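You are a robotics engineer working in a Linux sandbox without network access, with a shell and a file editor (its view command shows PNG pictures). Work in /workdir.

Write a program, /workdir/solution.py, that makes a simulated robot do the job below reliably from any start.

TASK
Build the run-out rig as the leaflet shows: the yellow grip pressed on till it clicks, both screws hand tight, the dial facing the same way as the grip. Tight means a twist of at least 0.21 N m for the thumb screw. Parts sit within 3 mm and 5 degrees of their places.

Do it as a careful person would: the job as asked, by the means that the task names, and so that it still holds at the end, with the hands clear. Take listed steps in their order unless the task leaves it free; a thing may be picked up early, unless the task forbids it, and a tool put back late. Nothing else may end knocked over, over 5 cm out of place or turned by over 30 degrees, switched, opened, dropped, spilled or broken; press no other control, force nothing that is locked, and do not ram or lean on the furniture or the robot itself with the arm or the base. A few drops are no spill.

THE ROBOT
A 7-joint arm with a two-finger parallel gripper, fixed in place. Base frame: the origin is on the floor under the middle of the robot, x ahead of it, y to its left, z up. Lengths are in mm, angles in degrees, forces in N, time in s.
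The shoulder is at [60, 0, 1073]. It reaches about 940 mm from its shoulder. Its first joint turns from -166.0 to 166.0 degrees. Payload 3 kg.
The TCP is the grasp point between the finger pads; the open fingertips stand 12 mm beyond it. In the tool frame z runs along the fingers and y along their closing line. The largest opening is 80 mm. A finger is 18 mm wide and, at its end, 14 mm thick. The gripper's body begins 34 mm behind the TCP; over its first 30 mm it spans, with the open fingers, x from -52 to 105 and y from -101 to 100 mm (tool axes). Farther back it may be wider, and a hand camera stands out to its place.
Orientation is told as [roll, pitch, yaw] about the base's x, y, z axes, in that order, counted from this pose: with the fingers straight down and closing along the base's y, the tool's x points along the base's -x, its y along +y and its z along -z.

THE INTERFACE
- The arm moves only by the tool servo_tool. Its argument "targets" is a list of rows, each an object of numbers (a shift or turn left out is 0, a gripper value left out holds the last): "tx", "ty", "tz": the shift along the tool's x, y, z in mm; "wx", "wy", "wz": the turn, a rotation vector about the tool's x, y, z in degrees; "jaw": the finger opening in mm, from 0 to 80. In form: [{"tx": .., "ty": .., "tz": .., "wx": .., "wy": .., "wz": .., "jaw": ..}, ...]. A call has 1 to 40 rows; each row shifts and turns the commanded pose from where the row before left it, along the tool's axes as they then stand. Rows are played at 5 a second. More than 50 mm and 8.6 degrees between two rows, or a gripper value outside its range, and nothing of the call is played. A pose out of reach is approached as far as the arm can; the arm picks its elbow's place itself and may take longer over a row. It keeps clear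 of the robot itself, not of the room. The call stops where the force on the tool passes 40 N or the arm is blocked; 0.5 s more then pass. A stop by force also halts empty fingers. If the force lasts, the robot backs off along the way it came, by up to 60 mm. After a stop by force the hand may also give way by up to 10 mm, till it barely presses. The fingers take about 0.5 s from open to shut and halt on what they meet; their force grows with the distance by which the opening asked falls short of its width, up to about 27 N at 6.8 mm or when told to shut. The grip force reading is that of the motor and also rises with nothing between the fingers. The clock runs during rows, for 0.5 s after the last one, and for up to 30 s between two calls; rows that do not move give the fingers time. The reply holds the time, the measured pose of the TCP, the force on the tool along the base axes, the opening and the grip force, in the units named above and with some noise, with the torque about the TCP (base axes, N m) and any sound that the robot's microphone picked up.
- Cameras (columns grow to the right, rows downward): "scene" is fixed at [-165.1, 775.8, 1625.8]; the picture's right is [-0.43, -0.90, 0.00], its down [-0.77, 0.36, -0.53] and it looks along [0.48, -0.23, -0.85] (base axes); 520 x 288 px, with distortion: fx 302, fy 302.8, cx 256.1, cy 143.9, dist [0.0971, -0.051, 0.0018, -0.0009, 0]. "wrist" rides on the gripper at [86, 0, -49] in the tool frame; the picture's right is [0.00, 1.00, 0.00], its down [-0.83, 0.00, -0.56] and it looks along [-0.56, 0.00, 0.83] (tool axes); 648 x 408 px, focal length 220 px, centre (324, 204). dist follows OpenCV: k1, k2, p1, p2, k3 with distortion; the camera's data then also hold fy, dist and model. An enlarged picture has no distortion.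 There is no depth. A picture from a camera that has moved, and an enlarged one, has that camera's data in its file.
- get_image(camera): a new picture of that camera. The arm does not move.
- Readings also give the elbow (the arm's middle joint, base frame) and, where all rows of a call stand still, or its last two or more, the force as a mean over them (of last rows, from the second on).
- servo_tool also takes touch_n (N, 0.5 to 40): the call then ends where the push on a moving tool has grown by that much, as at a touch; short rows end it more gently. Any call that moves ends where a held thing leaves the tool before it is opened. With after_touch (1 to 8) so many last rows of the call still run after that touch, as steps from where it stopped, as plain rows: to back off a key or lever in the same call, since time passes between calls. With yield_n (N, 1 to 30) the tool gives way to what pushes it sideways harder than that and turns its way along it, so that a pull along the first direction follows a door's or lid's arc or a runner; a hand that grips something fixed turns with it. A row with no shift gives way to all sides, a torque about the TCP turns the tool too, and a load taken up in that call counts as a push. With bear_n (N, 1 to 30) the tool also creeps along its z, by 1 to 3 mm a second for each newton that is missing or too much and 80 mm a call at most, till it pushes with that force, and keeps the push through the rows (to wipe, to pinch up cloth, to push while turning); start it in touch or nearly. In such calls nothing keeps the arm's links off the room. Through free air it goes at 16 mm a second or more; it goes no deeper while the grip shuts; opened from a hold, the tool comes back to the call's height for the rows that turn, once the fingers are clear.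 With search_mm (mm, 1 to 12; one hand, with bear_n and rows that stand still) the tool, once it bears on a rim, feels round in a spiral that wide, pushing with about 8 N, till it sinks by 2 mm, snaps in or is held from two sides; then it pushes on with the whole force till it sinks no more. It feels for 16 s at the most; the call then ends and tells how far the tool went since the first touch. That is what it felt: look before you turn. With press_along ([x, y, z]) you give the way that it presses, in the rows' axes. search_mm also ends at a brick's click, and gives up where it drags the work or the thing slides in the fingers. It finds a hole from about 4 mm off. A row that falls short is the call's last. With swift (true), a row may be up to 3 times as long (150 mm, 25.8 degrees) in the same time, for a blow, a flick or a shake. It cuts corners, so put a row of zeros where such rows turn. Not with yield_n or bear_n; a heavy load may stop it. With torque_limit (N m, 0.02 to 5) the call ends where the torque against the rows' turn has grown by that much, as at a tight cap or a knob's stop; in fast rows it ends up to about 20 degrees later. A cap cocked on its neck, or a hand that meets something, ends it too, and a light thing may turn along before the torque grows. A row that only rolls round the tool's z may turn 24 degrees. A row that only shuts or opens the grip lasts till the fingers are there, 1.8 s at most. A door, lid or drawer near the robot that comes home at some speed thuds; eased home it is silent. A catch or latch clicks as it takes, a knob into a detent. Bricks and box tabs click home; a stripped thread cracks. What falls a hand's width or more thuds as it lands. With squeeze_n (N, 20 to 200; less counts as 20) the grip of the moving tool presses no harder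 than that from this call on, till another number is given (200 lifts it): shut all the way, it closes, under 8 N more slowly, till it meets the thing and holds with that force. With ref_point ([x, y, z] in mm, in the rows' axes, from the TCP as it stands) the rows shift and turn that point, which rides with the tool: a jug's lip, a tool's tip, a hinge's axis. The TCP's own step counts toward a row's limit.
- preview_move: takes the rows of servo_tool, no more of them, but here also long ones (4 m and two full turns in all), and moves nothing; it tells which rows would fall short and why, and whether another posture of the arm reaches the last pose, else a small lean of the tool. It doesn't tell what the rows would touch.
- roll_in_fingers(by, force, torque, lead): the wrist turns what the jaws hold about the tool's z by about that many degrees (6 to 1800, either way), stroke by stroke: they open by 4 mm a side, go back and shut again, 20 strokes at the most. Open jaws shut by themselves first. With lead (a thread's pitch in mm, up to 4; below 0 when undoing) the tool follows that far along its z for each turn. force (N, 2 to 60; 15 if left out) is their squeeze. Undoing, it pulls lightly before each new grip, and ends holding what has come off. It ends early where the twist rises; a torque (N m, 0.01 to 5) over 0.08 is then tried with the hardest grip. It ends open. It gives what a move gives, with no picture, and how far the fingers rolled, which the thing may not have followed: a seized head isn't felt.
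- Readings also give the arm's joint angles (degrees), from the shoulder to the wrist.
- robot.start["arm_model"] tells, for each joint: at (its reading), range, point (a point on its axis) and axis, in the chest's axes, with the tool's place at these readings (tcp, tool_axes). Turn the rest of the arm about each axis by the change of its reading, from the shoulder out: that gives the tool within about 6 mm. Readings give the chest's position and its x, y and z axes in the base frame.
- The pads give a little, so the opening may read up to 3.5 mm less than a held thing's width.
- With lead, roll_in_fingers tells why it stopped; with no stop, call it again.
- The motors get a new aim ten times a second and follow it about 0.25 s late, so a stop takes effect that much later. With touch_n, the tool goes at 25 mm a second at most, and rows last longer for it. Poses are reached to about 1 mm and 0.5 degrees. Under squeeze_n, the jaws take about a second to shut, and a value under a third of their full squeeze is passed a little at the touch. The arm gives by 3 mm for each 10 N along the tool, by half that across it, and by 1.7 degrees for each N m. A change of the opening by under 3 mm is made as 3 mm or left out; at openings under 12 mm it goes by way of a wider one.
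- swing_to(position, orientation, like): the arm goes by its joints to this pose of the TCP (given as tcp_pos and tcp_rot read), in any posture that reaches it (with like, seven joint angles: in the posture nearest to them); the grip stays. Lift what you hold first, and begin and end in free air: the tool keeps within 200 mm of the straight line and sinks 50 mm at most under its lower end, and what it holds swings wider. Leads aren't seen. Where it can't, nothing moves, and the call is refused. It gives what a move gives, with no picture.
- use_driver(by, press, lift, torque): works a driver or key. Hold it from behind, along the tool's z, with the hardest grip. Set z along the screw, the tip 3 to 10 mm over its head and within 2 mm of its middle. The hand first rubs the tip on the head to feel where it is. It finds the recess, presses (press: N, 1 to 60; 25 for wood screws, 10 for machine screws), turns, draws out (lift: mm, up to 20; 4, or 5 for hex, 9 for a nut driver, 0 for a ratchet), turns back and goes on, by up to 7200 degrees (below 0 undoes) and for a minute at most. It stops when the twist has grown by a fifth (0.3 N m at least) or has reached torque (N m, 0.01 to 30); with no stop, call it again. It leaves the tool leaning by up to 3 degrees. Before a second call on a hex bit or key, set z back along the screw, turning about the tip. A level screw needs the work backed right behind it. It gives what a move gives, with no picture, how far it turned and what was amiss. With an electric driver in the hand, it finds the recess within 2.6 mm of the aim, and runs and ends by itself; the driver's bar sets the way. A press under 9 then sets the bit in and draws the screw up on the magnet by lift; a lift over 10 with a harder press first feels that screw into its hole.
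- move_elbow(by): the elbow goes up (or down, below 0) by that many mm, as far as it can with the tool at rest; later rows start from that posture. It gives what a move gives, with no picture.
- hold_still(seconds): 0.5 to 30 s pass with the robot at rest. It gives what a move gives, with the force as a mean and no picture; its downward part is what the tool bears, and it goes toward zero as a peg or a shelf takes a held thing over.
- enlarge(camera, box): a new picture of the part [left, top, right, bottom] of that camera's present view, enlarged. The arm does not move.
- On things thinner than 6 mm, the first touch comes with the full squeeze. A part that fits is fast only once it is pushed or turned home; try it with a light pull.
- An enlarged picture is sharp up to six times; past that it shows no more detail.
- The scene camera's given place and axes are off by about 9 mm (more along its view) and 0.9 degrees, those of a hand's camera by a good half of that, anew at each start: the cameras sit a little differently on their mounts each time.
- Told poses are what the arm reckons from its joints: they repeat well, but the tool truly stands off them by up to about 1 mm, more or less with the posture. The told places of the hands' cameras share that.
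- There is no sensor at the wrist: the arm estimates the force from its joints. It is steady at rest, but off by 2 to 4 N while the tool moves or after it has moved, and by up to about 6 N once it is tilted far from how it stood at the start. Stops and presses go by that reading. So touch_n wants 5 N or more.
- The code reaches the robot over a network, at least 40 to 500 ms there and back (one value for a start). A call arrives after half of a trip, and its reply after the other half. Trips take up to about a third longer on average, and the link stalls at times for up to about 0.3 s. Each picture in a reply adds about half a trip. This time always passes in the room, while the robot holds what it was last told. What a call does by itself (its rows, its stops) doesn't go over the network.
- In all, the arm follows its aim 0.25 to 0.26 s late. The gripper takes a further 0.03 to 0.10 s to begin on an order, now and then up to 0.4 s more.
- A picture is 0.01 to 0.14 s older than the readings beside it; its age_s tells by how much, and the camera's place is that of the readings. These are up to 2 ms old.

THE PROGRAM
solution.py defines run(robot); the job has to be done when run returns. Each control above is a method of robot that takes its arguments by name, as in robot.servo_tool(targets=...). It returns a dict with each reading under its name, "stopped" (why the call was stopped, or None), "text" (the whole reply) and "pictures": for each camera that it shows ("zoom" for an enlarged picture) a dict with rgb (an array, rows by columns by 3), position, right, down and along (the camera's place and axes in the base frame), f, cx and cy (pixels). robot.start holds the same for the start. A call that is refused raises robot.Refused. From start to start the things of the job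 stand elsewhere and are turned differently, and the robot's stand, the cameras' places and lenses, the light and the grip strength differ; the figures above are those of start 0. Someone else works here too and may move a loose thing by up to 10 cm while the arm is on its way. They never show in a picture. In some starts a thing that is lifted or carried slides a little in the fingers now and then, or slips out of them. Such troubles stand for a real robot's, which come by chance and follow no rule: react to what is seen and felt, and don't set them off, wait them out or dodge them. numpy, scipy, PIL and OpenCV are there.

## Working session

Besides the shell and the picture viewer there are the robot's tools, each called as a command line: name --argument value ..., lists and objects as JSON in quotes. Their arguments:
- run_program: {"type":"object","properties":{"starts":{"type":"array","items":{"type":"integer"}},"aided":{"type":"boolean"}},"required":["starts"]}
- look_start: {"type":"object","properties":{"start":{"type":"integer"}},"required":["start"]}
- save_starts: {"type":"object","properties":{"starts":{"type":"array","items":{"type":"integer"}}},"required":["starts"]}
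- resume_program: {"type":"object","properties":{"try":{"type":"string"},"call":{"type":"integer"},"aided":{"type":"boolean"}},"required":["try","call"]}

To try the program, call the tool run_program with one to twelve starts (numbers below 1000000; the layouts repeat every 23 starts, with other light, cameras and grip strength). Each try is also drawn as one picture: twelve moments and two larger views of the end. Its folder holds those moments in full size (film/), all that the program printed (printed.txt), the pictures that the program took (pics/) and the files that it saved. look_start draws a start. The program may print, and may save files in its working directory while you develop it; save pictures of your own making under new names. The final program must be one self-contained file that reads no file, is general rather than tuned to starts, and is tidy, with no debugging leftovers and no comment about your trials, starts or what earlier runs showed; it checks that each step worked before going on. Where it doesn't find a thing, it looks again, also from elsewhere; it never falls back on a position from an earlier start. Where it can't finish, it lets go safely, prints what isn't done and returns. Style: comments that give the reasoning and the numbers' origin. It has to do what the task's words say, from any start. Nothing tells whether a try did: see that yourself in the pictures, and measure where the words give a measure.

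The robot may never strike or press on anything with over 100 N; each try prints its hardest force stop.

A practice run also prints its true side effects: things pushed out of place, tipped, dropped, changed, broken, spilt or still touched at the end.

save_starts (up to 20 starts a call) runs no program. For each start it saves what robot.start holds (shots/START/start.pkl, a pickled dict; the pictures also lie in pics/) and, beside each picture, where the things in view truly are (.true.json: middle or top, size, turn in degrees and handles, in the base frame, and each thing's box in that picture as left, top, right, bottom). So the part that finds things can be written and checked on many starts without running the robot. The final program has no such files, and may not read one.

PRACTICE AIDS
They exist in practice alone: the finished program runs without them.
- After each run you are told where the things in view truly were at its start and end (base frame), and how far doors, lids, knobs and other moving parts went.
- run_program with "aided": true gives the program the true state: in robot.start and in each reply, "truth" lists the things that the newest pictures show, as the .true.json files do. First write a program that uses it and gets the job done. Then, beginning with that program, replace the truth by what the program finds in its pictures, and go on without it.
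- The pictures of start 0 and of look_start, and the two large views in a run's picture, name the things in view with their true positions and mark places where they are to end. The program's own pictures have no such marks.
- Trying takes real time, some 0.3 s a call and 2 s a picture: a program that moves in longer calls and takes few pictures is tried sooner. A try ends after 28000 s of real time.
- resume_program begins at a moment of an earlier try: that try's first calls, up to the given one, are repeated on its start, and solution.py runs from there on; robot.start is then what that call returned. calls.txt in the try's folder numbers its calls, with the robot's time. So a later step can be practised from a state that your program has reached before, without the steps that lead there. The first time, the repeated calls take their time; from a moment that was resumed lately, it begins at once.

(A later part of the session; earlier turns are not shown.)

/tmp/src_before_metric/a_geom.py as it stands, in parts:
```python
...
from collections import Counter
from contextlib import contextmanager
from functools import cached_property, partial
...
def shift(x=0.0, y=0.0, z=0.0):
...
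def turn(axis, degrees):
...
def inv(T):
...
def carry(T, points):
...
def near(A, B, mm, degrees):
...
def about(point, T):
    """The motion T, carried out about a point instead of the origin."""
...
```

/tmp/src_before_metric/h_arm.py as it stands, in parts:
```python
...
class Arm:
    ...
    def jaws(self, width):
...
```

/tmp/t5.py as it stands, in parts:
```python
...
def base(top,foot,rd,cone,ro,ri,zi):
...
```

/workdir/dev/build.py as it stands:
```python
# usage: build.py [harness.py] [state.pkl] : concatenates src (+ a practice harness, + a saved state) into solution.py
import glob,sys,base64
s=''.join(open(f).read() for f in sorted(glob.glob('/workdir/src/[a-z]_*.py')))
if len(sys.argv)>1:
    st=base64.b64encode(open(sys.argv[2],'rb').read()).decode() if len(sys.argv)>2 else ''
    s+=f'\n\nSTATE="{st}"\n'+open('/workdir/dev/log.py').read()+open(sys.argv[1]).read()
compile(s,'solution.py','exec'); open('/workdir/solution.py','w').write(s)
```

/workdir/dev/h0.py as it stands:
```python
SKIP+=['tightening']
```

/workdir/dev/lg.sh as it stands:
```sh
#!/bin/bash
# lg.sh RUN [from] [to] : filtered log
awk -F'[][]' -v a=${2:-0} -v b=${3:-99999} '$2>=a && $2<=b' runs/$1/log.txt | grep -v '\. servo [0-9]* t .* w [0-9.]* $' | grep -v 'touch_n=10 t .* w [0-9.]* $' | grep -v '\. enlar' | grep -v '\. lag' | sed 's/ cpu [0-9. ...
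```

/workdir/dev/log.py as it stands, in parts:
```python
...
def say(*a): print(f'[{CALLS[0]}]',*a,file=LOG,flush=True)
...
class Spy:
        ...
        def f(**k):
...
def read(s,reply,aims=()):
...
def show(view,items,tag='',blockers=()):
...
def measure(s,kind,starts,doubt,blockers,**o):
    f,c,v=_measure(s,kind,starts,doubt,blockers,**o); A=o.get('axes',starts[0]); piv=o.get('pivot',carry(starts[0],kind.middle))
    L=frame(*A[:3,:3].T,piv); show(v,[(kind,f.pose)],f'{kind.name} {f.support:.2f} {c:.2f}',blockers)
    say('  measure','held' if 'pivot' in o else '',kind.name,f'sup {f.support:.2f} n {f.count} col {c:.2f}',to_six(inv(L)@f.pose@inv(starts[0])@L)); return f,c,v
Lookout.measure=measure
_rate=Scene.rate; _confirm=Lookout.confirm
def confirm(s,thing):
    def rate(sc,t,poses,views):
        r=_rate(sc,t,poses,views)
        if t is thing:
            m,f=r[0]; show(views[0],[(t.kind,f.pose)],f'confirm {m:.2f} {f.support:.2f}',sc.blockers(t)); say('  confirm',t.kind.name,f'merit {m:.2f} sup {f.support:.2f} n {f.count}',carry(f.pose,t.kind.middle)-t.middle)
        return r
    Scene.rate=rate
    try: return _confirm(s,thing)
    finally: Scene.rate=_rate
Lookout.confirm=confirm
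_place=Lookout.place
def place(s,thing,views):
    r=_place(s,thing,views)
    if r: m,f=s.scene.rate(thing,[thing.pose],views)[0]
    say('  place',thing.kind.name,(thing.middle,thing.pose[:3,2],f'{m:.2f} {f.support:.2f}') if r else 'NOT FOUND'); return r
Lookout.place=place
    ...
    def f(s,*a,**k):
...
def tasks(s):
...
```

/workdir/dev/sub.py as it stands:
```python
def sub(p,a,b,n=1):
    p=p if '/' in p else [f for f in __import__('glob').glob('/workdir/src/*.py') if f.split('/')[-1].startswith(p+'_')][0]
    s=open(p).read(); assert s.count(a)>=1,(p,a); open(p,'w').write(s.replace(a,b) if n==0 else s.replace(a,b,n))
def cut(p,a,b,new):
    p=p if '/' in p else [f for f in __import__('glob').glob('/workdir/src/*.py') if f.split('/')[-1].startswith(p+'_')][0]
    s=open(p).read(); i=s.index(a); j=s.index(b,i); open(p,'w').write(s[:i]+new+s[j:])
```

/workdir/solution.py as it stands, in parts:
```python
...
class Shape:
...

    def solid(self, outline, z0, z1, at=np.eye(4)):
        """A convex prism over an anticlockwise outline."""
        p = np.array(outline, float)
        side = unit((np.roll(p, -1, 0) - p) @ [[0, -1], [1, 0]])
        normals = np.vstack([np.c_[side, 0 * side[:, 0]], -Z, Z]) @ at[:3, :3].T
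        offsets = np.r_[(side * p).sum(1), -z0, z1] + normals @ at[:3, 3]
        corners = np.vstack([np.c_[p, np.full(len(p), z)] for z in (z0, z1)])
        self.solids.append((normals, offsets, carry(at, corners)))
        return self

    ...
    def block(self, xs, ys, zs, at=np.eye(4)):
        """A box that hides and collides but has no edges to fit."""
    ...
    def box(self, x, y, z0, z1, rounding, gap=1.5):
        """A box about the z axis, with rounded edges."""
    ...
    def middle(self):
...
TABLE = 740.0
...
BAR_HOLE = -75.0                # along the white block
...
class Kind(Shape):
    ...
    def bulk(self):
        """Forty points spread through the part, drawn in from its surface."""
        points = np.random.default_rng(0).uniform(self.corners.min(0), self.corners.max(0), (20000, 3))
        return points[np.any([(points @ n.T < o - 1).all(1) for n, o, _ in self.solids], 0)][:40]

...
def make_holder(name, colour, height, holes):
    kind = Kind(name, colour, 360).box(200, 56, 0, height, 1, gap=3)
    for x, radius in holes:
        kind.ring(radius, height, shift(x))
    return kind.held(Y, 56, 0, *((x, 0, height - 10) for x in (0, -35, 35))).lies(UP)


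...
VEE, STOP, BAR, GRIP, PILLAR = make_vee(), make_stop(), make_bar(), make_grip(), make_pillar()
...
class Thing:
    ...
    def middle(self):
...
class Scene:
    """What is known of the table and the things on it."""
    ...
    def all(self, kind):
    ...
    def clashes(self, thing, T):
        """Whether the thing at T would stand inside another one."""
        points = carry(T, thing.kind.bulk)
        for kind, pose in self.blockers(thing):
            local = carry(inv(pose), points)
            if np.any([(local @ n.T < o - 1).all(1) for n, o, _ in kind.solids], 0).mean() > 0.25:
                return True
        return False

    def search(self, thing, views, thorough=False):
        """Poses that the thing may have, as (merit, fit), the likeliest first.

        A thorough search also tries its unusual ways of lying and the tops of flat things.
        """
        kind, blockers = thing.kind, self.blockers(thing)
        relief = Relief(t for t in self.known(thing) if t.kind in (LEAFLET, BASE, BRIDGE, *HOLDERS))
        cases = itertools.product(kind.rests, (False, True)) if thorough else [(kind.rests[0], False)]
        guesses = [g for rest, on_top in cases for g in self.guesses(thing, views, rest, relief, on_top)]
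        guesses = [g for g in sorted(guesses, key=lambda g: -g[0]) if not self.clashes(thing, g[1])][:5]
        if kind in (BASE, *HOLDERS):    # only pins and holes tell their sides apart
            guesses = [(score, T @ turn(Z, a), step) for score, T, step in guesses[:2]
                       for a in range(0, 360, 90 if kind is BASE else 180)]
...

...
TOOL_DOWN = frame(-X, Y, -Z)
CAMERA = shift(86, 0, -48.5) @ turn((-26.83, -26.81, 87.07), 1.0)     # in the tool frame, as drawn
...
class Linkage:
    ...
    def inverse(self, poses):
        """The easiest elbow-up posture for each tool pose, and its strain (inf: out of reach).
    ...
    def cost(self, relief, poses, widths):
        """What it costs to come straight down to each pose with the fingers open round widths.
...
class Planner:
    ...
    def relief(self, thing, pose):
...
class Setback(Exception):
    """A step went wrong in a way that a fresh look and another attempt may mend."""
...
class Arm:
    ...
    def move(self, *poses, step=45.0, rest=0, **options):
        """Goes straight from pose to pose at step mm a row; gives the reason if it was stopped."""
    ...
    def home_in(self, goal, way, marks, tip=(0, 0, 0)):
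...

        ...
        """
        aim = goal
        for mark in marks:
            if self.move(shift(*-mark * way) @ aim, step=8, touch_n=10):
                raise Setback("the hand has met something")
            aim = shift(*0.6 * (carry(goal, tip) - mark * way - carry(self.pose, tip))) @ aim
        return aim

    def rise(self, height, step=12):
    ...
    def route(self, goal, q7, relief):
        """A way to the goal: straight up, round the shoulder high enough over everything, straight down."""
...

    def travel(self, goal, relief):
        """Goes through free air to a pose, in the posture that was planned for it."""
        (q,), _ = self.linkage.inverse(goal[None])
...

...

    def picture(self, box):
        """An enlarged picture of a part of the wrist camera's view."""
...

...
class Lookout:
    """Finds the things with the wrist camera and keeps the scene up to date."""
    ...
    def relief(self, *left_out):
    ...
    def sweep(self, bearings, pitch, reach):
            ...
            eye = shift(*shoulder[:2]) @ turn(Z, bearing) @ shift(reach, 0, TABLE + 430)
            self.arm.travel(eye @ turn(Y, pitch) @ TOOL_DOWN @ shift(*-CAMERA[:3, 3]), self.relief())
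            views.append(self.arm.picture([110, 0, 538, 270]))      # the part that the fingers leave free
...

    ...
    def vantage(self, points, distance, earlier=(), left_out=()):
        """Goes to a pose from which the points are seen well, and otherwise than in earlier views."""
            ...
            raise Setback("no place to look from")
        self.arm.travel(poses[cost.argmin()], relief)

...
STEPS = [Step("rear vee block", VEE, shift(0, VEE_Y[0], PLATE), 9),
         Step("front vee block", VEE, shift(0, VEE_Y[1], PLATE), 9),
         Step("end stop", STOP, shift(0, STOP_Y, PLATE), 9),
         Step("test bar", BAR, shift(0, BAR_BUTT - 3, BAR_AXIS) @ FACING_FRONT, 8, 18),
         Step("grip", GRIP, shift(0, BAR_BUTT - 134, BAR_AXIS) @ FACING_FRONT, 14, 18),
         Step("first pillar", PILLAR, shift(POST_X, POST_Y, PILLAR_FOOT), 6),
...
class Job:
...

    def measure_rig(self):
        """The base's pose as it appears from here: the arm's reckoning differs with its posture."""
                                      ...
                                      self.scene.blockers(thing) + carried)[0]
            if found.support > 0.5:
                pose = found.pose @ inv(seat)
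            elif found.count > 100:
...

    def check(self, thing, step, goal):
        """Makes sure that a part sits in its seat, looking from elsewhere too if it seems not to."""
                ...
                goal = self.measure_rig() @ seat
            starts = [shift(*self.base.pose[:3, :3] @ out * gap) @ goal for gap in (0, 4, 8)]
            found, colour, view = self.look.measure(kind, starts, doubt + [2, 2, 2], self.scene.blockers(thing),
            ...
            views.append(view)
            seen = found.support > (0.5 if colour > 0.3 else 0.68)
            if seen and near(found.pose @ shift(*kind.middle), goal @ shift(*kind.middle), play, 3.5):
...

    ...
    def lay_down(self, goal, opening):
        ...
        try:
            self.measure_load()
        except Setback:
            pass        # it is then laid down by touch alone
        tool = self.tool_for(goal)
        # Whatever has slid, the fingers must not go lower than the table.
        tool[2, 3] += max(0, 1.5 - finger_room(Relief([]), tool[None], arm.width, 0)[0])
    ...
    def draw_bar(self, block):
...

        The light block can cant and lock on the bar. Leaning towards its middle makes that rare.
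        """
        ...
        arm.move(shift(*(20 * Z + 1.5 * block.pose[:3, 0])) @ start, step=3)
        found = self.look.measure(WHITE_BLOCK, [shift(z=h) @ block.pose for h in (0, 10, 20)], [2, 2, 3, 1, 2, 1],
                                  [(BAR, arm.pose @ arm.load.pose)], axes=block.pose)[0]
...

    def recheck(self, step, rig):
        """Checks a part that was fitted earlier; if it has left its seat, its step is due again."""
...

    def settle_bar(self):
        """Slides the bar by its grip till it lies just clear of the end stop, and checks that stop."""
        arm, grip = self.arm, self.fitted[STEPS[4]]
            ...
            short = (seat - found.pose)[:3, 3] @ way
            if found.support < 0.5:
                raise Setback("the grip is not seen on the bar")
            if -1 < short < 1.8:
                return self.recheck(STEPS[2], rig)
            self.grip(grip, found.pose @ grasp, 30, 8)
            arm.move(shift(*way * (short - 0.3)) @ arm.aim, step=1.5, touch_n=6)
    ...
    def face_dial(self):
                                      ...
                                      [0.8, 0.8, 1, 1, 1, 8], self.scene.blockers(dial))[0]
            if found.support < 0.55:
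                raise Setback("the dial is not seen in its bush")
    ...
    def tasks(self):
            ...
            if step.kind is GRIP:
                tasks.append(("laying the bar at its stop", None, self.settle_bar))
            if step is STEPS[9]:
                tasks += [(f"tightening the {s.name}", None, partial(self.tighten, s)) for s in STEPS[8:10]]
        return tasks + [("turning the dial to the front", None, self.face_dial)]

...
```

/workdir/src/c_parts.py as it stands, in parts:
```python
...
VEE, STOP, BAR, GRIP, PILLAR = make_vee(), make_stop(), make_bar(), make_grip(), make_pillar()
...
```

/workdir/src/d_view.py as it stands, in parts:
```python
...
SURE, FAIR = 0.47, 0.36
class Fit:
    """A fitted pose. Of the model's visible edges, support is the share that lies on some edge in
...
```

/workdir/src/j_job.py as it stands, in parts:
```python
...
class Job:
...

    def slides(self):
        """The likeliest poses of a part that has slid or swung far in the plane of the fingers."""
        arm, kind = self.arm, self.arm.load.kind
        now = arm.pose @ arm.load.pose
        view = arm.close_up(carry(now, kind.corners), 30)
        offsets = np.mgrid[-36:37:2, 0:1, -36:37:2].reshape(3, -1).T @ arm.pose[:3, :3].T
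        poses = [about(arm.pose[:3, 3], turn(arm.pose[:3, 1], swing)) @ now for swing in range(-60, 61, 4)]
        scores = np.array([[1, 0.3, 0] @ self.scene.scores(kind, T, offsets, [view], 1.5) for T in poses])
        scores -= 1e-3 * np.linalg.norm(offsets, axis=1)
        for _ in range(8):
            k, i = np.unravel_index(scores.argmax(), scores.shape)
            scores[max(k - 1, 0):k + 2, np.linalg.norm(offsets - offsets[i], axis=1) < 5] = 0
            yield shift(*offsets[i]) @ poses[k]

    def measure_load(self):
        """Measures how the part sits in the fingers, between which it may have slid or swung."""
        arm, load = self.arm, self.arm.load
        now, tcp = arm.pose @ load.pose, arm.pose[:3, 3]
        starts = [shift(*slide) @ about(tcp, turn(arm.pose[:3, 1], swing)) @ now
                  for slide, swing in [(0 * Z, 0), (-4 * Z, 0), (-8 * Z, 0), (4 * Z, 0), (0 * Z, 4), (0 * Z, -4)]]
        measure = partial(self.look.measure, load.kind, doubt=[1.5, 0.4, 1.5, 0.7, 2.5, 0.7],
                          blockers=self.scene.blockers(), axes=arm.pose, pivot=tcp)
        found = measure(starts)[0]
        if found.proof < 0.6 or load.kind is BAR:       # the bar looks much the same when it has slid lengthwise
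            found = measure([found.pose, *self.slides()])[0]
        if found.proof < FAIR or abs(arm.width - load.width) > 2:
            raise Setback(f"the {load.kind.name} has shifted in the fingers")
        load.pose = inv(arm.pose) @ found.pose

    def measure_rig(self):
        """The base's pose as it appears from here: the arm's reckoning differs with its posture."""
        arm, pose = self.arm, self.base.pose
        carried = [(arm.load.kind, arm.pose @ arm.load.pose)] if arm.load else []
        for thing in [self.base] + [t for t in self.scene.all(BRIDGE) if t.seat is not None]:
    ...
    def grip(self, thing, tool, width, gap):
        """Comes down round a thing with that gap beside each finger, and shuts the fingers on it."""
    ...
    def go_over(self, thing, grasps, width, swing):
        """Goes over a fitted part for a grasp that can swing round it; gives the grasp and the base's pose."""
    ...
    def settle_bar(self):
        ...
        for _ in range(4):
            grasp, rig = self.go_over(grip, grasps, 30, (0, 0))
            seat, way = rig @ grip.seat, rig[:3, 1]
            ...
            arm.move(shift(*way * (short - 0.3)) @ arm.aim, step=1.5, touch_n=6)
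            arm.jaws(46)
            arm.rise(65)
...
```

View /workdir/pics/m.png

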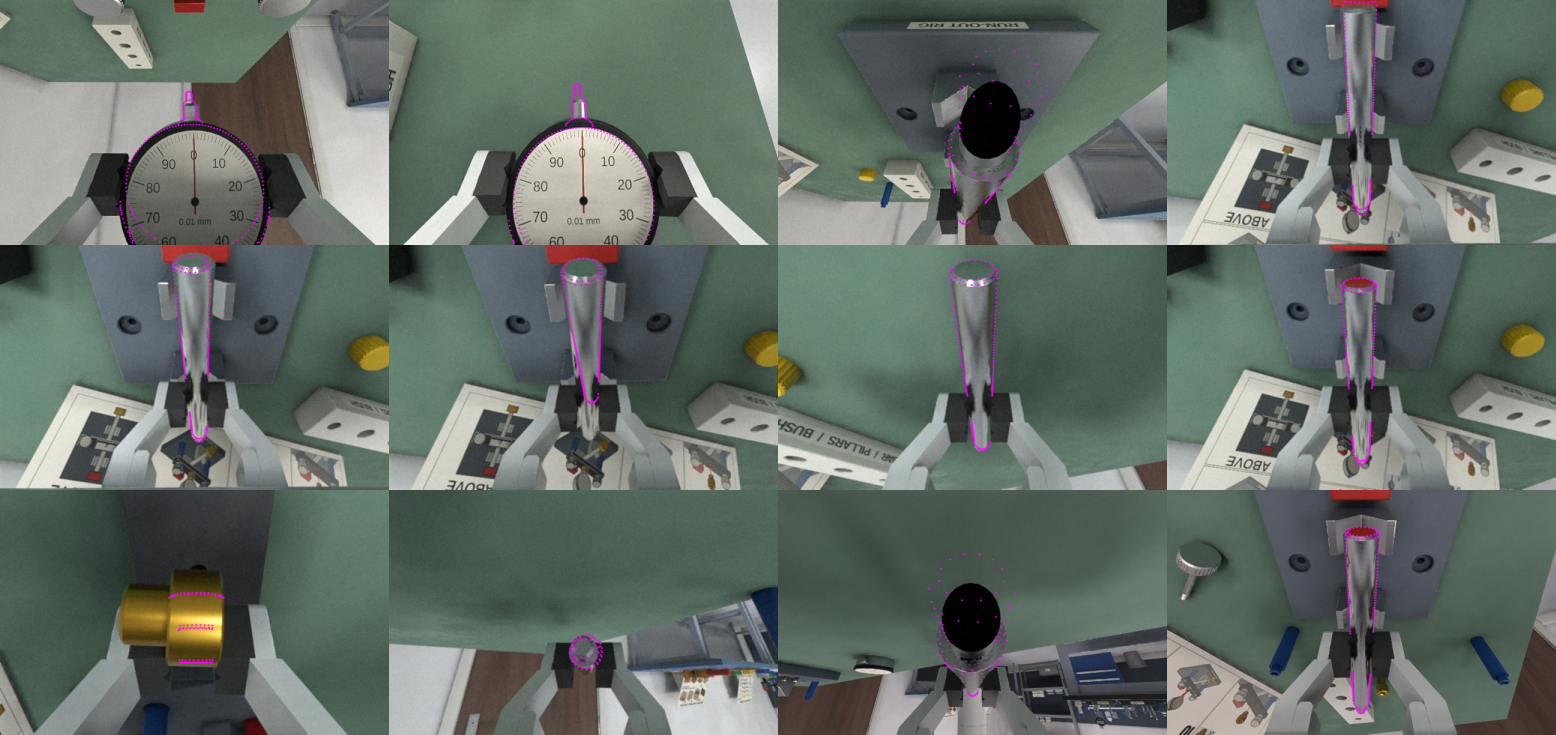

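```bash
cd /workdir && awk -F'[][]' '$2>=414 && $2<=432' runs/024_start13/log.txt | cut -c1-190; echo; dev/lg.sh 024_start13 432 520 | grep -v "place\|measure base\|measure bridge" | cut -c1-150; grep -h -B3 "no way there" runs/024_start46/log.txt | cut -c1-200 | head -12
```

```text
[414]       . servo 5 touch_n=8 t 728.5 p [381.2, 476.9, 759.4] F [-0.5, -1.0, 0.1] w 74.2 
[415]       . servo 1 t 730.0 p [381.2, 476.9, 759.4] F [-0.5, -1.1, 0.2] w 55.4 
[415]   grip w 55.4 of 56 gap 9.0 [ 0.1  0.2 -0.4 -0.1 -0.1  0. ] cpu 0.0
[416]       . servo 6 t 731.9 p [381.3, 476.9, 804.0] F [-1.4, -0.9, -2.1] w 55.4 
[417]       . servo 32 t 739.0 p [427.4, 235.6, 938.3] F [-1.9, -1.4, -1.7] w 55.4 
[418]       . servo 5 t 740.6 p [427.1, 235.6, 1068.0] F [-1.1, -0.9, -2.0] w 55.4 
[419] SETBACK out of reach (it found no way there; nothing moved)
[420]       . servo 21 t 745.8 p [398.4, 475.6, 798.1] F [1.8, 0.1, -1.2] w 55.4 
[421]   measure held dial sup 0.82 n 220 col 0.84 [-0.3  0.1  0.2  0.1  0.7 -0.1]
[422]       . servo 7 touch_n=8 t 748.2 p [399.5, 475.4, 767.0] F [0.9, 0.7, -0.1] w 55.4 
[423]       . servo 6 touch_n=6 t 750.0 p [399.5, 475.1, 759.4] F [1.4, 0.5, 1.6] w 55.4 
[424]       . servo 1 t 751.2 p [399.2, 475.1, 757.8] F [1.0, 0.5, -0.1] w 73.4 
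[425]       . servo 6 t 753.0 p [398.5, 475.4, 828.2] F [1.5, 1.8, -1.6] w 73.4 
[426]       . servo 1 t 753.9 p [398.6, 475.4, 828.1] F [1.5, 1.9, -1.7] w 79.9 
[427]       . servo 13 t 757.2 p [282.5, 390.4, 1099.9] F [1.3, -0.4, -0.1] w 79.9 
[428]       . servo 1 t 758.0 p [282.6, 390.5, 1099.8] F [1.6, -0.3, -0.2] w 79.9 
[429]       . swing 0 t 761.2 p [282.5, 390.5, 1099.6] F [1.4, 1.0, 1.9] w 79.9 
[430]       . servo 1 touch_n=15 t 762.1 p [282.4, 390.5, 1099.5] F [1.4, 0.8, 1.9] w 79.9 
[432]       . servo 11 t 765.2 p [476.7, 170.1, 1100.6] F [-0.6, 1.3, 0.6] w 79.9 

[436] . swing 0 t 771.0 p [492.6, -121.9, 1100.0] F [-0.5, -1.1, 0.7] w 79.9 
[437] . servo 1 touch_n=15 t 771.9 p [492.5, -121.9, 1099.9] F [-0.4, -0.9, 0.7] w 79.9 
[451] . swing 0 t 793.0 p [44.2, 406.4, 1097.3] F [0.9, 1.0, 0.5] w 79.9 
[452] . servo 1 touch_n=15 t 793.9 p [44.0, 406.4, 1097.5] F [1.0, 1.1, 0.6] w 79.9 
[458] . swing 0 t 803.1 p [466.4, -18.9, 1097.4] F [-1.0, 0.4, 1.0] w 79.9 
[459] . servo 1 touch_n=15 t 803.9 p [466.4, -19.0, 1097.5] F [-1.0, 0.3, 1.0] w 79.9 
[465] . swing 0 t 813.0 p [545.8, -534.1, 1115.9] F [-1.3, 0.1, -0.8] w 79.9 
[466] . servo 1 touch_n=15 t 813.8 p [545.7, -534.1, 1115.6] F [-1.3, 0.2, -0.7] w 79.9 
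[478] . swing 0 t 833.9 p [31.0, 721.9, 1115.5] F [-0.6, 0.9, 1.5] w 79.9 
[479] . servo 1 touch_n=15 t 834.7 p [31.0, 721.8, 1115.6] F [-0.5, 0.8, 1.5] w 79.9 
[480] ===== fitting the dial
[480] next_carry dial dial cost 3.9 final True w 56 rel 74.0 tilts 36 54 goal [428. 245. 793.4]
[483] confirm dial merit 1.31 sup 0.79 n 295 [-0. -0.9 0.4]
[487] home_in miss [-0.4 -0.3 -0. ] q [54. 50. -4. 86. 16. 79. 13.]
[488] . servo 5 touch_n=8 t 853.6 p [397.3, 473.6, 757.5] F [0.4, 0.1, 1.4] w 74.2 
[489] grip w 55.4 of 56 gap 9.0 [ 0.3 -0.1 0.1 -0. 0.1 -0.2]
[492] measure held dial sup 0.82 n 260 col 0.11 [-0.4 0.1 0.2 0.3 0.4 -0.2]
[499] home_in miss [0.4 0. 0.1] q [ 22. 1. -3. 152. 87. 50. -145.]
[501] . servo 7 touch_n=10 t 873.0 p [427.2, 236.9, 865.7] F [-1.8, -2.0, -0.6] w 55.4 stopped in row 7: TOUCH
[501] slide_in True gap -0.0 [ 0.2 0.4 -0. ]
[505] measure dial sup 0.87 n 158 col 0.70 [ 0.4 0.5 -0.3 0.1 -0.2 0. ]
[505] SAVED t15 real 1409
[505] ===== turning the dial to the front
[510] measure dial sup 0.84 n 268 col 0.64 [-0. 0. 0.7 0.1 -0.2 -0.1]
[510] SAVED t16 real 1416
[661]       . servo 10 t 1071.0 p [-178.7, 644.3, 1109.1] F [0.4, -0.2, -1.0] w 80.0 
[663]       . servo 15 t 1077.4 p [-244.5, 269.9, 1098.2] F [0.5, -0.5, -2.1] w 80.0 
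[664]       . servo 1 t 1078.2 p [-244.5, 269.9, 1098.2] F [0.4, -0.6, -2.2] w 80.0 
[665] SETBACK out of reach (it found no way there; nothing moved)
--
[686]       . servo 10 t 1110.1 p [-180.2, 644.8, 1109.5] F [-0.3, -0.2, -0.8] w 80.0 
[688]       . servo 15 t 1115.8 p [-242.6, 269.6, 1096.8] F [0.5, 0.5, -2.5] w 80.0 
[689]       . servo 1 t 1116.6 p [-242.7, 269.8, 1096.8] F [0.6, 0.3, -2.5] w 80.0 
[690] SETBACK out of reach (it found no way there; nothing moved)
--
[711]       . servo 10 t 1148.5 p [-179.9, 645.2, 1108.9] F [0.6, -1.6, -1.6] w 80.0 
[713]       . servo 15 t 1154.1 p [-242.6, 269.7, 1096.9] F [-0.3, -0.1, -1.3] w 80.0 
```

```bash
cd /workdir && grep "measure  white" runs/024_*/log.txt | cut -c1-150; python3 dev/mont.py /workdir/pics/m.png 4 0.6 $(grep "measure  white" runs/024_*/log.txt | sed 's/log.txt:\[\([0-9]*\)\].*/o\1.jpg/')
```

```text
runs/024_start13/log.txt:[144]   measure  white block sup 0.82 n 179 col 0.77 [ 0.6 -0.2 -0.  -0.2  0.5  0.2]
runs/024_start31/log.txt:[115]   measure  white block sup 0.80 n 251 col 0.79 [ 0.8  0.1 -0.2  0.   0.3 -0.3]
runs/024_start35/log.txt:[132]   measure  white block sup 0.43 n 15 col 0.14 [ 1.1 -0.3  0.2  0.   0.4  0. ]
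runs/024_start46/log.txt:[115]   measure  white block sup 0.23 n 11 col 0.00 [-0.1  0.3 -0.1 -0.  -0.  -0.1]
```

View /workdir/pics/m.png

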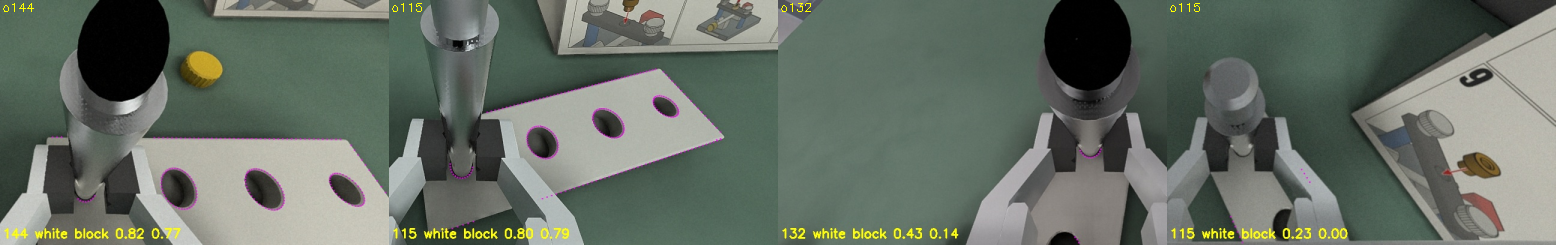

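```bash
cd /workdir && cat > /tmp/e.py <<'EOF'
exec(open('dev/sub.py').read())
sub('c','.box(200, 56, 0, height, 1, gap=3)','.box(200, 56, 0, height, 1, gap=2)')
sub('b','    def solid(self, outline','''    def contains(self, points, margin):
        """Which points lie inside the shape grown by a margin."""
        return np.any([(points @ n.T < o + margin).all(1) for n, o, _ in self.solids], 0)

    def solid(self, outline''')
sub('c',"points[np.any([(points @ n.T < o - 1).all(1) for n, o, _ in self.solids], 0)][:40]","points[self.contains(points, -1)][:40]")
cut('e','''        for kind, pose in self.blockers(thing):
            local''','''    def search(''','''        return any(kind.contains(carry(inv(pose), points), -1).mean() > 0.25 for kind, pose in self.blockers(thing))

''')
cut('j','    def slides(self):','    def measure_rig(self):','''    def slides(self):
        """The likeliest poses of a part that has slid or swung far, yet is still between the pads."""
        arm, kind = self.arm, self.arm.load.kind
        now, tcp = arm.pose @ arm.load.pose, arm.pose[:3, 3]
        view = arm.close_up(carry(now, kind.corners), 30)
        offsets = np.mgrid[-36:37:2, 0:1, -36:37:2].reshape(3, -1).T @ arm.pose[:3, :3].T
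        poses = [about(tcp, turn(arm.pose[:3, 1], swing)) @ now for swing in range(-60, 61, 4)]
        scores = np.array([([1, 0.3, 0] @ self.scene.scores(kind, T, offsets, [view], 1.5))
                           * kind.contains(carry(inv(T), tcp - offsets), 4) for T in poses])
        scores -= 1e-3 * np.linalg.norm(offsets, axis=1)
        for _ in range(8):
            k, i = np.unravel_index(scores.argmax(), scores.shape)
            scores[max(k - 1, 0):k + 2, np.linalg.norm(offsets - offsets[i], axis=1) < 5] = 0
            yield shift(*offsets[i]) @ poses[k]

    def measure_load(self):
        """Measures how the part sits in the fingers, between which it may have slid or swung."""
        arm, load = self.arm, self.arm.load
        now, tcp = arm.pose @ load.pose, arm.pose[:3, 3]
        measure = partial(self.look.measure, load.kind, doubt=[1.5, 0.4, 1.5, 0.7, 2.5, 0.7],
                          blockers=self.scene.blockers(), axes=arm.pose, pivot=tcp)
        found = measure([shift(z=slide) @ about(tcp, turn(arm.pose[:3, 1], swing)) @ now
                         for slide, swing in [(0, 0), (-4, 0), (-8, 0), (4, 0), (0, 4), (0, -4)]])[0]
        if found.proof < 0.62:
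            far = measure(list(self.slides()))[0]
            found = far if far.proof > max(0.5, found.proof + 0.04) else found
        # The bar may point at the camera and show few clean edges, but its vees forgive much.
        seen = found.proof > FAIR or (load.kind is BAR and found.support > 0.45)
        if not seen or abs(arm.width - load.width) > 2:
            raise Setback(f"the {load.kind.name} has shifted in the fingers")
        load.pose = inv(arm.pose) @ found.pose

''')
sub('j','''            if found.support > 0.5:
                pose = found''','''            if found.proof > FAIR:
                pose = found''')
sub('j',"seen = found.support > (0.5 if colour > 0.3 else 0.68)","seen = found.proof > (FAIR if colour > 0.3 else SURE)")
sub('j',"for gap in (0, 4, 8)]","for gap in (0, 4, 8, -3)]")
sub('j','''            if found.support < 0.5:
                raise Setback("the grip is not''','''            if found.proof < FAIR:
                raise Setback("the grip is not''')
sub('j','if found.support < 0.55:','if found.proof < FAIR:')
cut('j','''        The light block can cant and lock''','''        found = self.look.measure(WHITE''','''        The light block locks on a bar that leans away from its middle, and frees itself from one that
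        leans towards it.
        """
        arm, start, hole = self.arm, self.arm.aim, (BAR_HOLE, 0, 30)
        leaning = about(carry(block.pose, (BAR_HOLE, 0, 17)), turn(block.pose[:3, 1], 1.5)) @ start
        arm.move(leaning, shift(*(20 * Z + 1.5 * block.pose[:3, 0])) @ leaning, step=3)
''')
# travel
cut('h','    def travel(self, goal, relief):','    def picture(self, box):','''    def travel(self, goal, relief, slack=8):
        """Goes through free air to within slack mm of a pose, in the posture that was planned for it."""
        (q,), _ = self.linkage.inverse(goal[None])
        for attempt in range(2):
            stopped = self.move(*self.route(goal, q[6], relief), goal)
            if not stopped:
                break
            if self.load or attempt:
                raise Setback(f"stopped on the way ({stopped})")
        # The arm picks its elbow's place itself and may wind up till it falls short. A swing by
        # the joints undoes that, but needs headroom.
        headroom = np.clip(TABLE + 330 - goal[2, 3], 0, 130)
        if not near(goal, self.pose, 8, 3) or np.abs(self.joints - q).max() > (80 if headroom else 30):
            if headroom:
                self.rise(headroom, step=30)
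            self.swing(shift(z=headroom) @ goal)
            if headroom:
                self.move(goal, step=30, touch_n=15)
        if not near(self.aim, self.pose, 2, 0.5):       # stops leave the commanded pose a little uncertain
            self.aim = self.pose
        if not near(goal, self.pose, slack, slack / 2):
            raise Setback("the arm falls short of its goal")

    def swing(self, goal):
        """Goes by the joints to a pose, if the robot finds a way."""
        angles = Rotation.from_matrix((goal @ TOOL_DOWN)[:3, :3]).as_euler("xyz", degrees=True)
        like = self.linkage.inverse(goal[None])[0][0]
        with suppress(self.robot.Refused):
            reply = self.robot.swing_to(position=goal[:3, 3].tolist(), orientation=angles.tolist(), like=like.tolist())
            self.read(reply, [goal])

''')
sub('h','''        aim = goal
        for mark in marks:
            if self.move(shift(*-mark * way) @ aim, step=8, touch_n=10):
                raise Setback("the hand has met something")
''','''        aim, pushes = goal, []
        for mark in marks:
            stopped = self.move(shift(*-mark * way) @ aim, step=8, touch_n=10)
            pushes.append(-self.force @ way)
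            if stopped or pushes[-1] > pushes[0] + 9:
                raise Setback("the hand has met something")
''')
sub('i',"@ shift(*-CAMERA[:3, 3]), self.relief())","@ shift(*-CAMERA[:3, 3]), self.relief(), 200)")
sub('i',"self.arm.travel(poses[cost.argmin()], relief)","self.arm.travel(poses[cost.argmin()], relief, 40)")
sub('a','from contextlib import contextmanager','from contextlib import contextmanager, suppress')
sub('j','''        try:
            self.measure_load()
        except Setback:
            pass        # it is then laid down by touch alone
''','''        with suppress(Setback):     # it is then laid down by touch alone
            self.measure_load()
''')
sub('j','''lies just clear of the end stop, and checks that stop."""''','''lies just clear of the end stop."""''')
sub('j','''                return self.recheck(STEPS[2], rig)
''','''                return
''')
cut('j','    def recheck(self, step, rig):','    def settle_bar(self):','''    def recheck(self, step):
        """Checks a part that was fitted earlier; if it has left its seat, its step is due again."""
        thing = self.fitted[step]
        self.look.vantage(carry(thing.pose, thing.kind.bulk), 150, [], [thing])
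        goal = self.measure_rig() @ thing.seat
        try:
            self.check(thing, step, goal)
        except Setback:
            thing.seat = None
            del self.fitted[step]
            raise

''')
sub('j','''                tasks.append(("laying the bar at its stop", None, self.settle_bar))
''','''                tasks += [("checking the end stop", None, partial(self.recheck, STEPS[2])),
                          ("laying the bar at its stop", None, self.settle_bar)]
''')
sub('j','''return tasks + [("turning the dial to the front", None, self.face_dial)]''','''return tasks + [("turning the dial to the front", None, self.face_dial),
                        ("making sure that the bar is still at its stop", None, self.settle_bar)]''')
sub('dev/log.py',"f'{kind.name} {f.support:.2f} {c:.2f}'","f'{kind.name} {f.proof:.2f} {c:.2f}'")
sub('dev/log.py',"f'sup {f.support:.2f} n {f.count} col","f'pf {f.proof:.2f} n {f.count} col")
cut('dev/log.py','_rate=Scene.rate;','_place=Lookout.place','''_confirm=Lookout.confirm
def confirm(s,thing):
    cu=s.arm.close_up; last=[]; m0=thing.middle
    def flush():
        if last and thing.pose is not None:
            n,v=last.pop(); m,f=s.scene.rate(thing,[thing.pose],[v])[0]; c=CALLS[0]; CALLS[0]=n
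            show(v,[(thing.kind,thing.pose)],f'confirm {m:.2f} {f.proof:.2f}',s.scene.blockers(thing)); say('  confirm',thing.kind.name,f'merit {m:.2f} pf {f.proof:.2f} n {f.count}',thing.middle-m0,thing.pose[:3,2]); CALLS[0]=c
        elif last: n,v=last.pop(); show(v,[(thing.kind,P0)],'lost',s.scene.blockers(thing))
    def close_up(*a):
        flush(); v=cu(*a); last.append((CALLS[0],v)); return v
    s.arm.close_up=close_up; P0=thing.pose
    try: return _confirm(s,thing)
    finally: del s.arm.close_up; flush()
Lookout.confirm=confirm
''')
sub('dev/log.py',"f'{m:.2f} {f.support:.2f}') if r","f'{m:.2f} {f.proof:.2f}') if r")
sub('dev/log.py',"(thing.middle,thing.pose[:3,2],","(thing.middle.round().tolist(),thing.pose[:3,2].round(1).tolist(),")
EOF
python3 /tmp/e.py && python3 dev/build.py dev/h0.py && head -20 solution.py; grep -n "def near" -A6 src/a_geom.py
```

```text
"""Builds the run-out rig in the leaflet's order.

Every part is found with the wrist camera by fitting its edge model to pictures, is
measured again in the fingers, and is checked in its seat before the next one is fetched.
Poses are 4x4 matrices in the robot's base frame; lengths are in mm, angles in degrees.
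"""
import itertools
from collections import Counter
from contextlib import contextmanager, suppress
from functools import cached_property, partial

import cv2
import numpy as np
from scipy.optimize import least_squares
from scipy.spatial.transform import Rotation

X, Y, Z = np.eye(3)


# ---------------------------------------------------------------- geometry
75:def near(A, B, mm, degrees):
76-    d = to_six(inv(A) @ B)
77-    return np.linalg.norm(d[:3]) < mm and np.linalg.norm(d[3:]) < degrees
78-
79-
80-def about(point, T):
81-    """The motion T, carried out about a point instead of the origin."""
```

```bash
cd /workdir && cat > /tmp/e.py <<'EOF'
exec(open('dev/sub.py').read())
cut('j','''            grasp, rig = self.go_over(grip, grasps, 30, (0, 0))''','''            arm.jaws(46)''','''            self.look.vantage(carry(grip.pose, GRIP.bulk), 150, [], [grip])
            rig = self.measure_rig()
            seat, way = rig @ grip.seat, rig[:3, 1]
            found = self.look.measure(GRIP, [shift(*way * d) @ seat for d in (0, -4, 4, -8, -12, -16, -20)],
                                      [0.8, 3, 0.5, 0.5, 0.5, 0.5], self.scene.blockers(grip), axes=rig)[0]
            short = (seat - found.pose)[:3, 3] @ way
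            if found.proof < FAIR:
                raise Setback("the grip is not seen on the bar")
            if -1 < short < 1.8:
                return
            grip.pose = self.base.pose @ inv(rig) @ found.pose
            grasp, there = self.go_over(grip, grasps, 30, (0, 0))
            self.grip(grip, there @ inv(rig) @ found.pose @ grasp, 30, 8)
            arm.move(shift(*way * (short - 0.3)) @ arm.aim, step=1.5, touch_n=6)
            grip.pose = self.base.pose @ grip.seat
''')
EOF
python3 /tmp/e.py && python3 dev/build.py dev/h0.py && grep -n "def settle_bar" -A32 src/j_job.py | tail -12
```

```text
360-            arm.rise(65)
361-        raise Setback("the bar does not come to lie at the end stop")
362-
363-    def tighten(self, step):
364-        """Runs a screw down and tightens it, holding its head from above."""
365-        arm, screw = self.arm, self.fitted[step]
366-        # At this height the fingertips stay 4 mm over the bridge when the screw is home.
367-        grasps = [shift(z=85) @ turn(Z, a) @ TOOL_DOWN for a in range(0, 360, 20)]
368-        grasp, rig = self.go_over(screw, grasps, 28, (-110, 110))
369-        found = self.look.measure(SCREW, [rig @ screw.seat @ shift(z=-d) for d in (0, 3, 5)], [0.5, 0.5, 2, 0.5, 0.5, 0.5],
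370-                                  self.scene.blockers(screw))[0]
371-        self.grip(screw, shift(z=np.clip((found.pose - rig @ screw.seat)[2, 3], -5, 0)) @ rig @ screw.seat @ grasp, 28, 8)
```

```bash
cd /workdir && python3 dev/build.py dev/h5.py
```

```text
(no output)
```

run_program --starts '[33,37,38,39]'

```text
start 33: the program ran to its end; ended at 1395 s after 651 calls; force stops 0; side effects: none; picture: runs/025_start33/film.png
truly, at the start (base frame, mm): rig base middle [527.0, 533.0, 754.0], turned -142.0 degrees; vee block middle [348.0, 552.0, 756.0], turned -12.0 degrees; vee block middle [185.0, 730.0, 756.0], turned 141.0 degrees; end stop middle [140.0, 700.0, 759.0], turned 83.0 degrees; test bar middle [316.0, 721.0, 818.0], turned -46.0 degrees; bridge pillar middle [435.0, 740.0, 769.0], turned -146.0 degrees; bridge pillar middle [257.0, 825.0, 769.0], turned -110.0 degrees; gauge bridge middle [360.0, 385.0, 746.0], turned 132.0 degrees; brass bush middle [443.0, 397.0, 751.0], turned 111.0 degrees; dial gauge middle [726.0, 399.0, 750.0], turned -117.0 degrees; turning grip middle [317.0, 625.0, 749.0], turned -48.0 degrees; thumb screw middle [552.0, 299.0, 749.0], turned -113.0 degrees; thumb screw middle [639.0, 152.0, 749.0], turned -159.0 degrees
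truly, at the end (base frame, mm): rig base middle [527.0, 532.0, 754.0], turned -142.0 degrees; vee block middle [546.0, 508.0, 776.0], turned 38.0 degrees; vee block middle [502.0, 565.0, 776.0], turned 38.0 degrees; end stop middle [564.0, 484.0, 779.0], turned -142.0 degrees; test bar middle [514.0, 549.0, 786.0], turned 38.0 degrees; bridge pillar middle [480.0, 502.0, 783.0], turned 45.0 degrees; bridge pillar middle [567.0, 570.0, 783.0], turned -67.0 degrees; gauge bridge middle [524.0, 536.0, 812.0], turned -142.0 degrees; brass bush middle [524.0, 536.0, 818.0], turned -140.0 degrees; dial gauge middle [525.0, 536.0, 846.0], turned -143.0 degrees; turning grip middle [471.0, 604.0, 786.0], turned -142.0 degrees; thumb screw middle [480.0, 503.0, 793.0], turned 76.0 degrees; thumb screw middle [567.0, 570.0, 793.0], turned -29.0 degrees; leaflet middle [657.0, 727.0, 873.0], turned -45.0 degrees; pillar block middle [348.0, 701.0, 755.0], turned -66.0 degrees; dial block middle [689.0, 298.0, 761.0], turned -25.0 degrees
Setback in fitting the grip: the grip has shifted too far in the fingers.
Setback in fitting the second screw: the thumb screw has slipped out of the fingers.
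Setback in fitting the dial: the dial has slipped out of the fingers.
Setback in fitting the dial: the dial has slipped out of the fingers.
The rig is built.

start 37: the program ran to its end; ended at 777 s after 329 calls; force stops 0; side effects: none; picture: runs/025_start37/film.png
truly, at the start (base frame, mm): rig base middle [573.0, 415.0, 754.0], turned 44.0 degrees; vee block middle [186.0, 446.0, 756.0], turned -148.0 degrees; vee block middle [445.0, 486.0, 756.0], turned 113.0 degrees; end stop middle [105.0, 520.0, 759.0], turned 105.0 degrees; test bar middle [380.0, 656.0, 818.0], turned -42.0 degrees; bridge pillar middle [478.0, 267.0, 769.0], turned 40.0 degrees; bridge pillar middle [249.0, 649.0, 769.0], turned -33.0 degrees; gauge bridge middle [519.0, 239.0, 746.0], turned -163.0 degrees; brass bush middle [170.0, 614.0, 751.0], turned -165.0 degrees; dial gauge middle [772.0, 339.0, 750.0], turned 86.0 degrees; turning grip middle [82.0, 610.0, 749.0], turned 56.0 degrees; thumb screw middle [837.0, 181.0, 749.0], turned 70.0 degrees; thumb screw middle [669.0, 178.0, 749.0], turned -56.0 degrees; pillar block middle [435.0, 605.0, 755.0], turned -42.0 degrees
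truly, at the end (base frame, mm): rig base middle [573.0, 415.0, 754.0], turned 44.0 degrees; vee block middle [315.0, 457.0, 756.0], turned 123.0 degrees; vee block middle [552.0, 444.0, 778.0], turned -52.0 degrees; end stop middle [105.0, 520.0, 759.0], turned 105.0 degrees; test bar middle [380.0, 656.0, 818.0], turned -42.0 degrees; bridge pillar middle [478.0, 267.0, 769.0], turned 40.0 degrees; bridge pillar middle [249.0, 649.0, 769.0], turned -33.0 degrees; gauge bridge middle [519.0, 239.0, 746.0], turned -163.0 degrees; brass bush middle [170.0, 614.0, 751.0], turned -165.0 degrees; dial gauge middle [772.0, 339.0, 750.0], turned 86.0 degrees; turning grip middle [82.0, 610.0, 749.0], turned 56.0 degrees; thumb screw middle [837.0, 181.0, 749.0], turned 70.0 degrees; thumb screw middle [669.0, 178.0, 749.0], turned -56.0 degrees; pillar block middle [435.0, 605.0, 755.0], turned -42.0 degrees; dial block middle [717.0, 283.0, 761.0], turned -43.0 degrees
Setback in fitting the rear vee block: the vee block has slipped out of the fingers.
Setback in fitting the rear vee block: the hand has met something.
Setback in fitting the rear vee block: the hand has met something.
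Setback in fitting the rear vee block: the hand has met something.
Setback in fitting the rear vee block: the hand has met something.
Setback in fitting the rear vee block: the hand has met something.
Setback in clearing the hand: the vee block has slipped out of the fingers.
Not done: fitting the rear vee block, fitting the front vee block, fitting the end stop, fitting the test bar, fitting the grip, checking the end stop, laying the bar at its stop, fitting the first pillar, fitting the second pillar, fitting the bridge, fitting the first screw, fitting the second screw, tightening the first screw, tightening the second screw, fitting the bush, fitting the dial, turning the dial to the front, making sure that the bar is still at its stop.

start 38: the program ran to its end; ended at 1188 s after 516 calls; force stops 0; side effects: none; picture: runs/025_start38/film.png
truly, at the start (base frame, mm): rig base middle [310.0, 347.0, 754.0], turned 131.0 degrees; vee block middle [176.0, 513.0, 756.0], turned 88.0 degrees; vee block middle [32.0, 473.0, 756.0], turned 79.0 degrees; end stop middle [195.0, 445.0, 759.0], turned -65.0 degrees; test bar middle [158.0, 632.0, 818.0], turned -42.0 degrees; bridge pillar middle [364.0, 441.0, 769.0], turned 36.0 degrees; bridge pillar middle [118.0, 360.0, 769.0], turned 94.0 degrees; gauge bridge middle [458.0, 311.0, 746.0], turned 54.0 degrees; brass bush middle [346.0, 600.0, 751.0], turned 158.0 degrees; dial gauge middle [667.0, 344.0, 750.0], turned -177.0 degrees; turning grip middle [406.0, 168.0, 749.0], turned -117.0 degrees; thumb screw middle [504.0, 410.0, 749.0], turned -140.0 degrees; thumb screw middle [688.0, 287.0, 749.0], turned -162.0 degrees; dial block middle [602.0, 228.0, 761.0], turned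 -45.0 degrees
truly, at the end (base frame, mm): rig base middle [309.0, 346.0, 754.0], turned 131.0 degrees; vee block middle [286.0, 326.0, 776.0], turned -49.0 degrees; vee block middle [340.0, 373.0, 776.0], turned -49.0 degrees; end stop middle [263.0, 306.0, 779.0], turned -49.0 degrees; test bar middle [326.0, 361.0, 786.0], turned -49.0 degrees; bridge pillar middle [350.0, 309.0, 783.0], turned -55.0 degrees; bridge pillar middle [277.0, 391.0, 783.0], turned 65.0 degrees; gauge bridge middle [313.0, 350.0, 812.0], turned 132.0 degrees; brass bush middle [313.0, 350.0, 818.0], turned -23.0 degrees; dial gauge middle [313.0, 350.0, 846.0], turned 132.0 degrees; turning grip middle [378.0, 406.0, 786.0], turned 131.0 degrees; thumb screw middle [277.0, 391.0, 793.0], turned 167.0 degrees; thumb screw middle [350.0, 308.0, 793.0], turned 113.0 degrees; leaflet middle [528.0, 630.0, 873.0], turned -47.0 degrees; pillar block middle [214.0, 582.0, 755.0], turned -42.0 degrees; dial block middle [602.0, 228.0, 761.0], turned -45.0 degrees
Setback in finding the parts: the base plate is not found.
The rig is built.

start 39: the program ran to its end; ended at 2711 s after 2006 calls; force stops 1, the hardest at 40 N; side effects: none; picture: runs/025_start39/film.png
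truly, at the start (base frame, mm): rig base middle [595.0, 58.0, 754.0], turned -6.0 degrees; vee block middle [529.0, 257.0, 756.0], turned 3.0 degrees; vee block middle [819.0, 114.0, 756.0], turned 7.0 degrees; end stop middle [728.0, 144.0, 759.0], turned 47.0 degrees; test bar middle [703.0, 423.0, 818.0], turned -82.0 degrees; bridge pillar middle [635.0, 335.0, 769.0], turned 158.0 degrees; bridge pillar middle [806.0, 411.0, 769.0], turned 102.0 degrees; gauge bridge middle [772.0, 36.0, 746.0], turned -15.0 degrees; brass bush middle [815.0, 32.0, 763.0], turned -129.0 degrees; dial gauge middle [474.0, -125.0, 750.0], turned 78.0 degrees; turning grip middle [547.0, 426.0, 749.0], turned 73.0 degrees; thumb screw middle [820.0, -115.0, 749.0], turned 1.0 degrees; thumb screw middle [641.0, -305.0, 749.0], turned 100.0 degrees
truly, at the end (base frame, mm): rig base middle [595.0, 58.0, 754.0], turned -6.0 degrees; vee block middle [598.0, 88.0, 776.0], turned -5.0 degrees; end stop middle [605.0, 148.0, 758.0], turned -5.0 degrees; test bar middle [596.0, 65.0, 786.0], turned 175.0 degrees; bridge pillar middle [635.0, 335.0, 769.0], turned 158.0 degrees; bridge pillar middle [806.0, 411.0, 769.0], turned 102.0 degrees; gauge bridge middle [772.0, 36.0, 746.0], turned -15.0 degrees; brass bush middle [815.0, 32.0, 763.0], turned -129.0 degrees; dial gauge middle [474.0, -125.0, 750.0], turned 78.0 degrees; turning grip middle [546.0, 259.0, 755.0], turned -66.0 degrees; thumb screw middle [820.0, -115.0, 749.0], turned 1.0 degrees; thumb screw middle [641.0, -305.0, 749.0], turned 100.0 degrees; pillar block middle [674.0, 367.0, 755.0], turned -59.0 degrees; leaflet middle [971.0, 90.0, 873.0], turned -87.0 degrees
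Setback in fitting the test bar: the test bar is no longer where it was.
Setback in fitting the grip: the grip does not go in.
Setback in fitting the grip: the grip does not go in.
Setback in fitting the grip: the grip does not go in.
Setback in fitting the grip: the grip does not go in.
Setback in fitting the grip: the grip does not go in.
Setback in fitting the grip: the grip does not go in.
Not done: fitting the grip, checking the end stop, laying the bar at its stop, fitting the first pillar, fitting the second pillar, fitting the bridge, fitting the first screw, fitting the second screw, tightening the first screw, tightening the second screw, fitting the bush, fitting the dial, turning the dial to the front, making sure that the bar is still at its stop.
```

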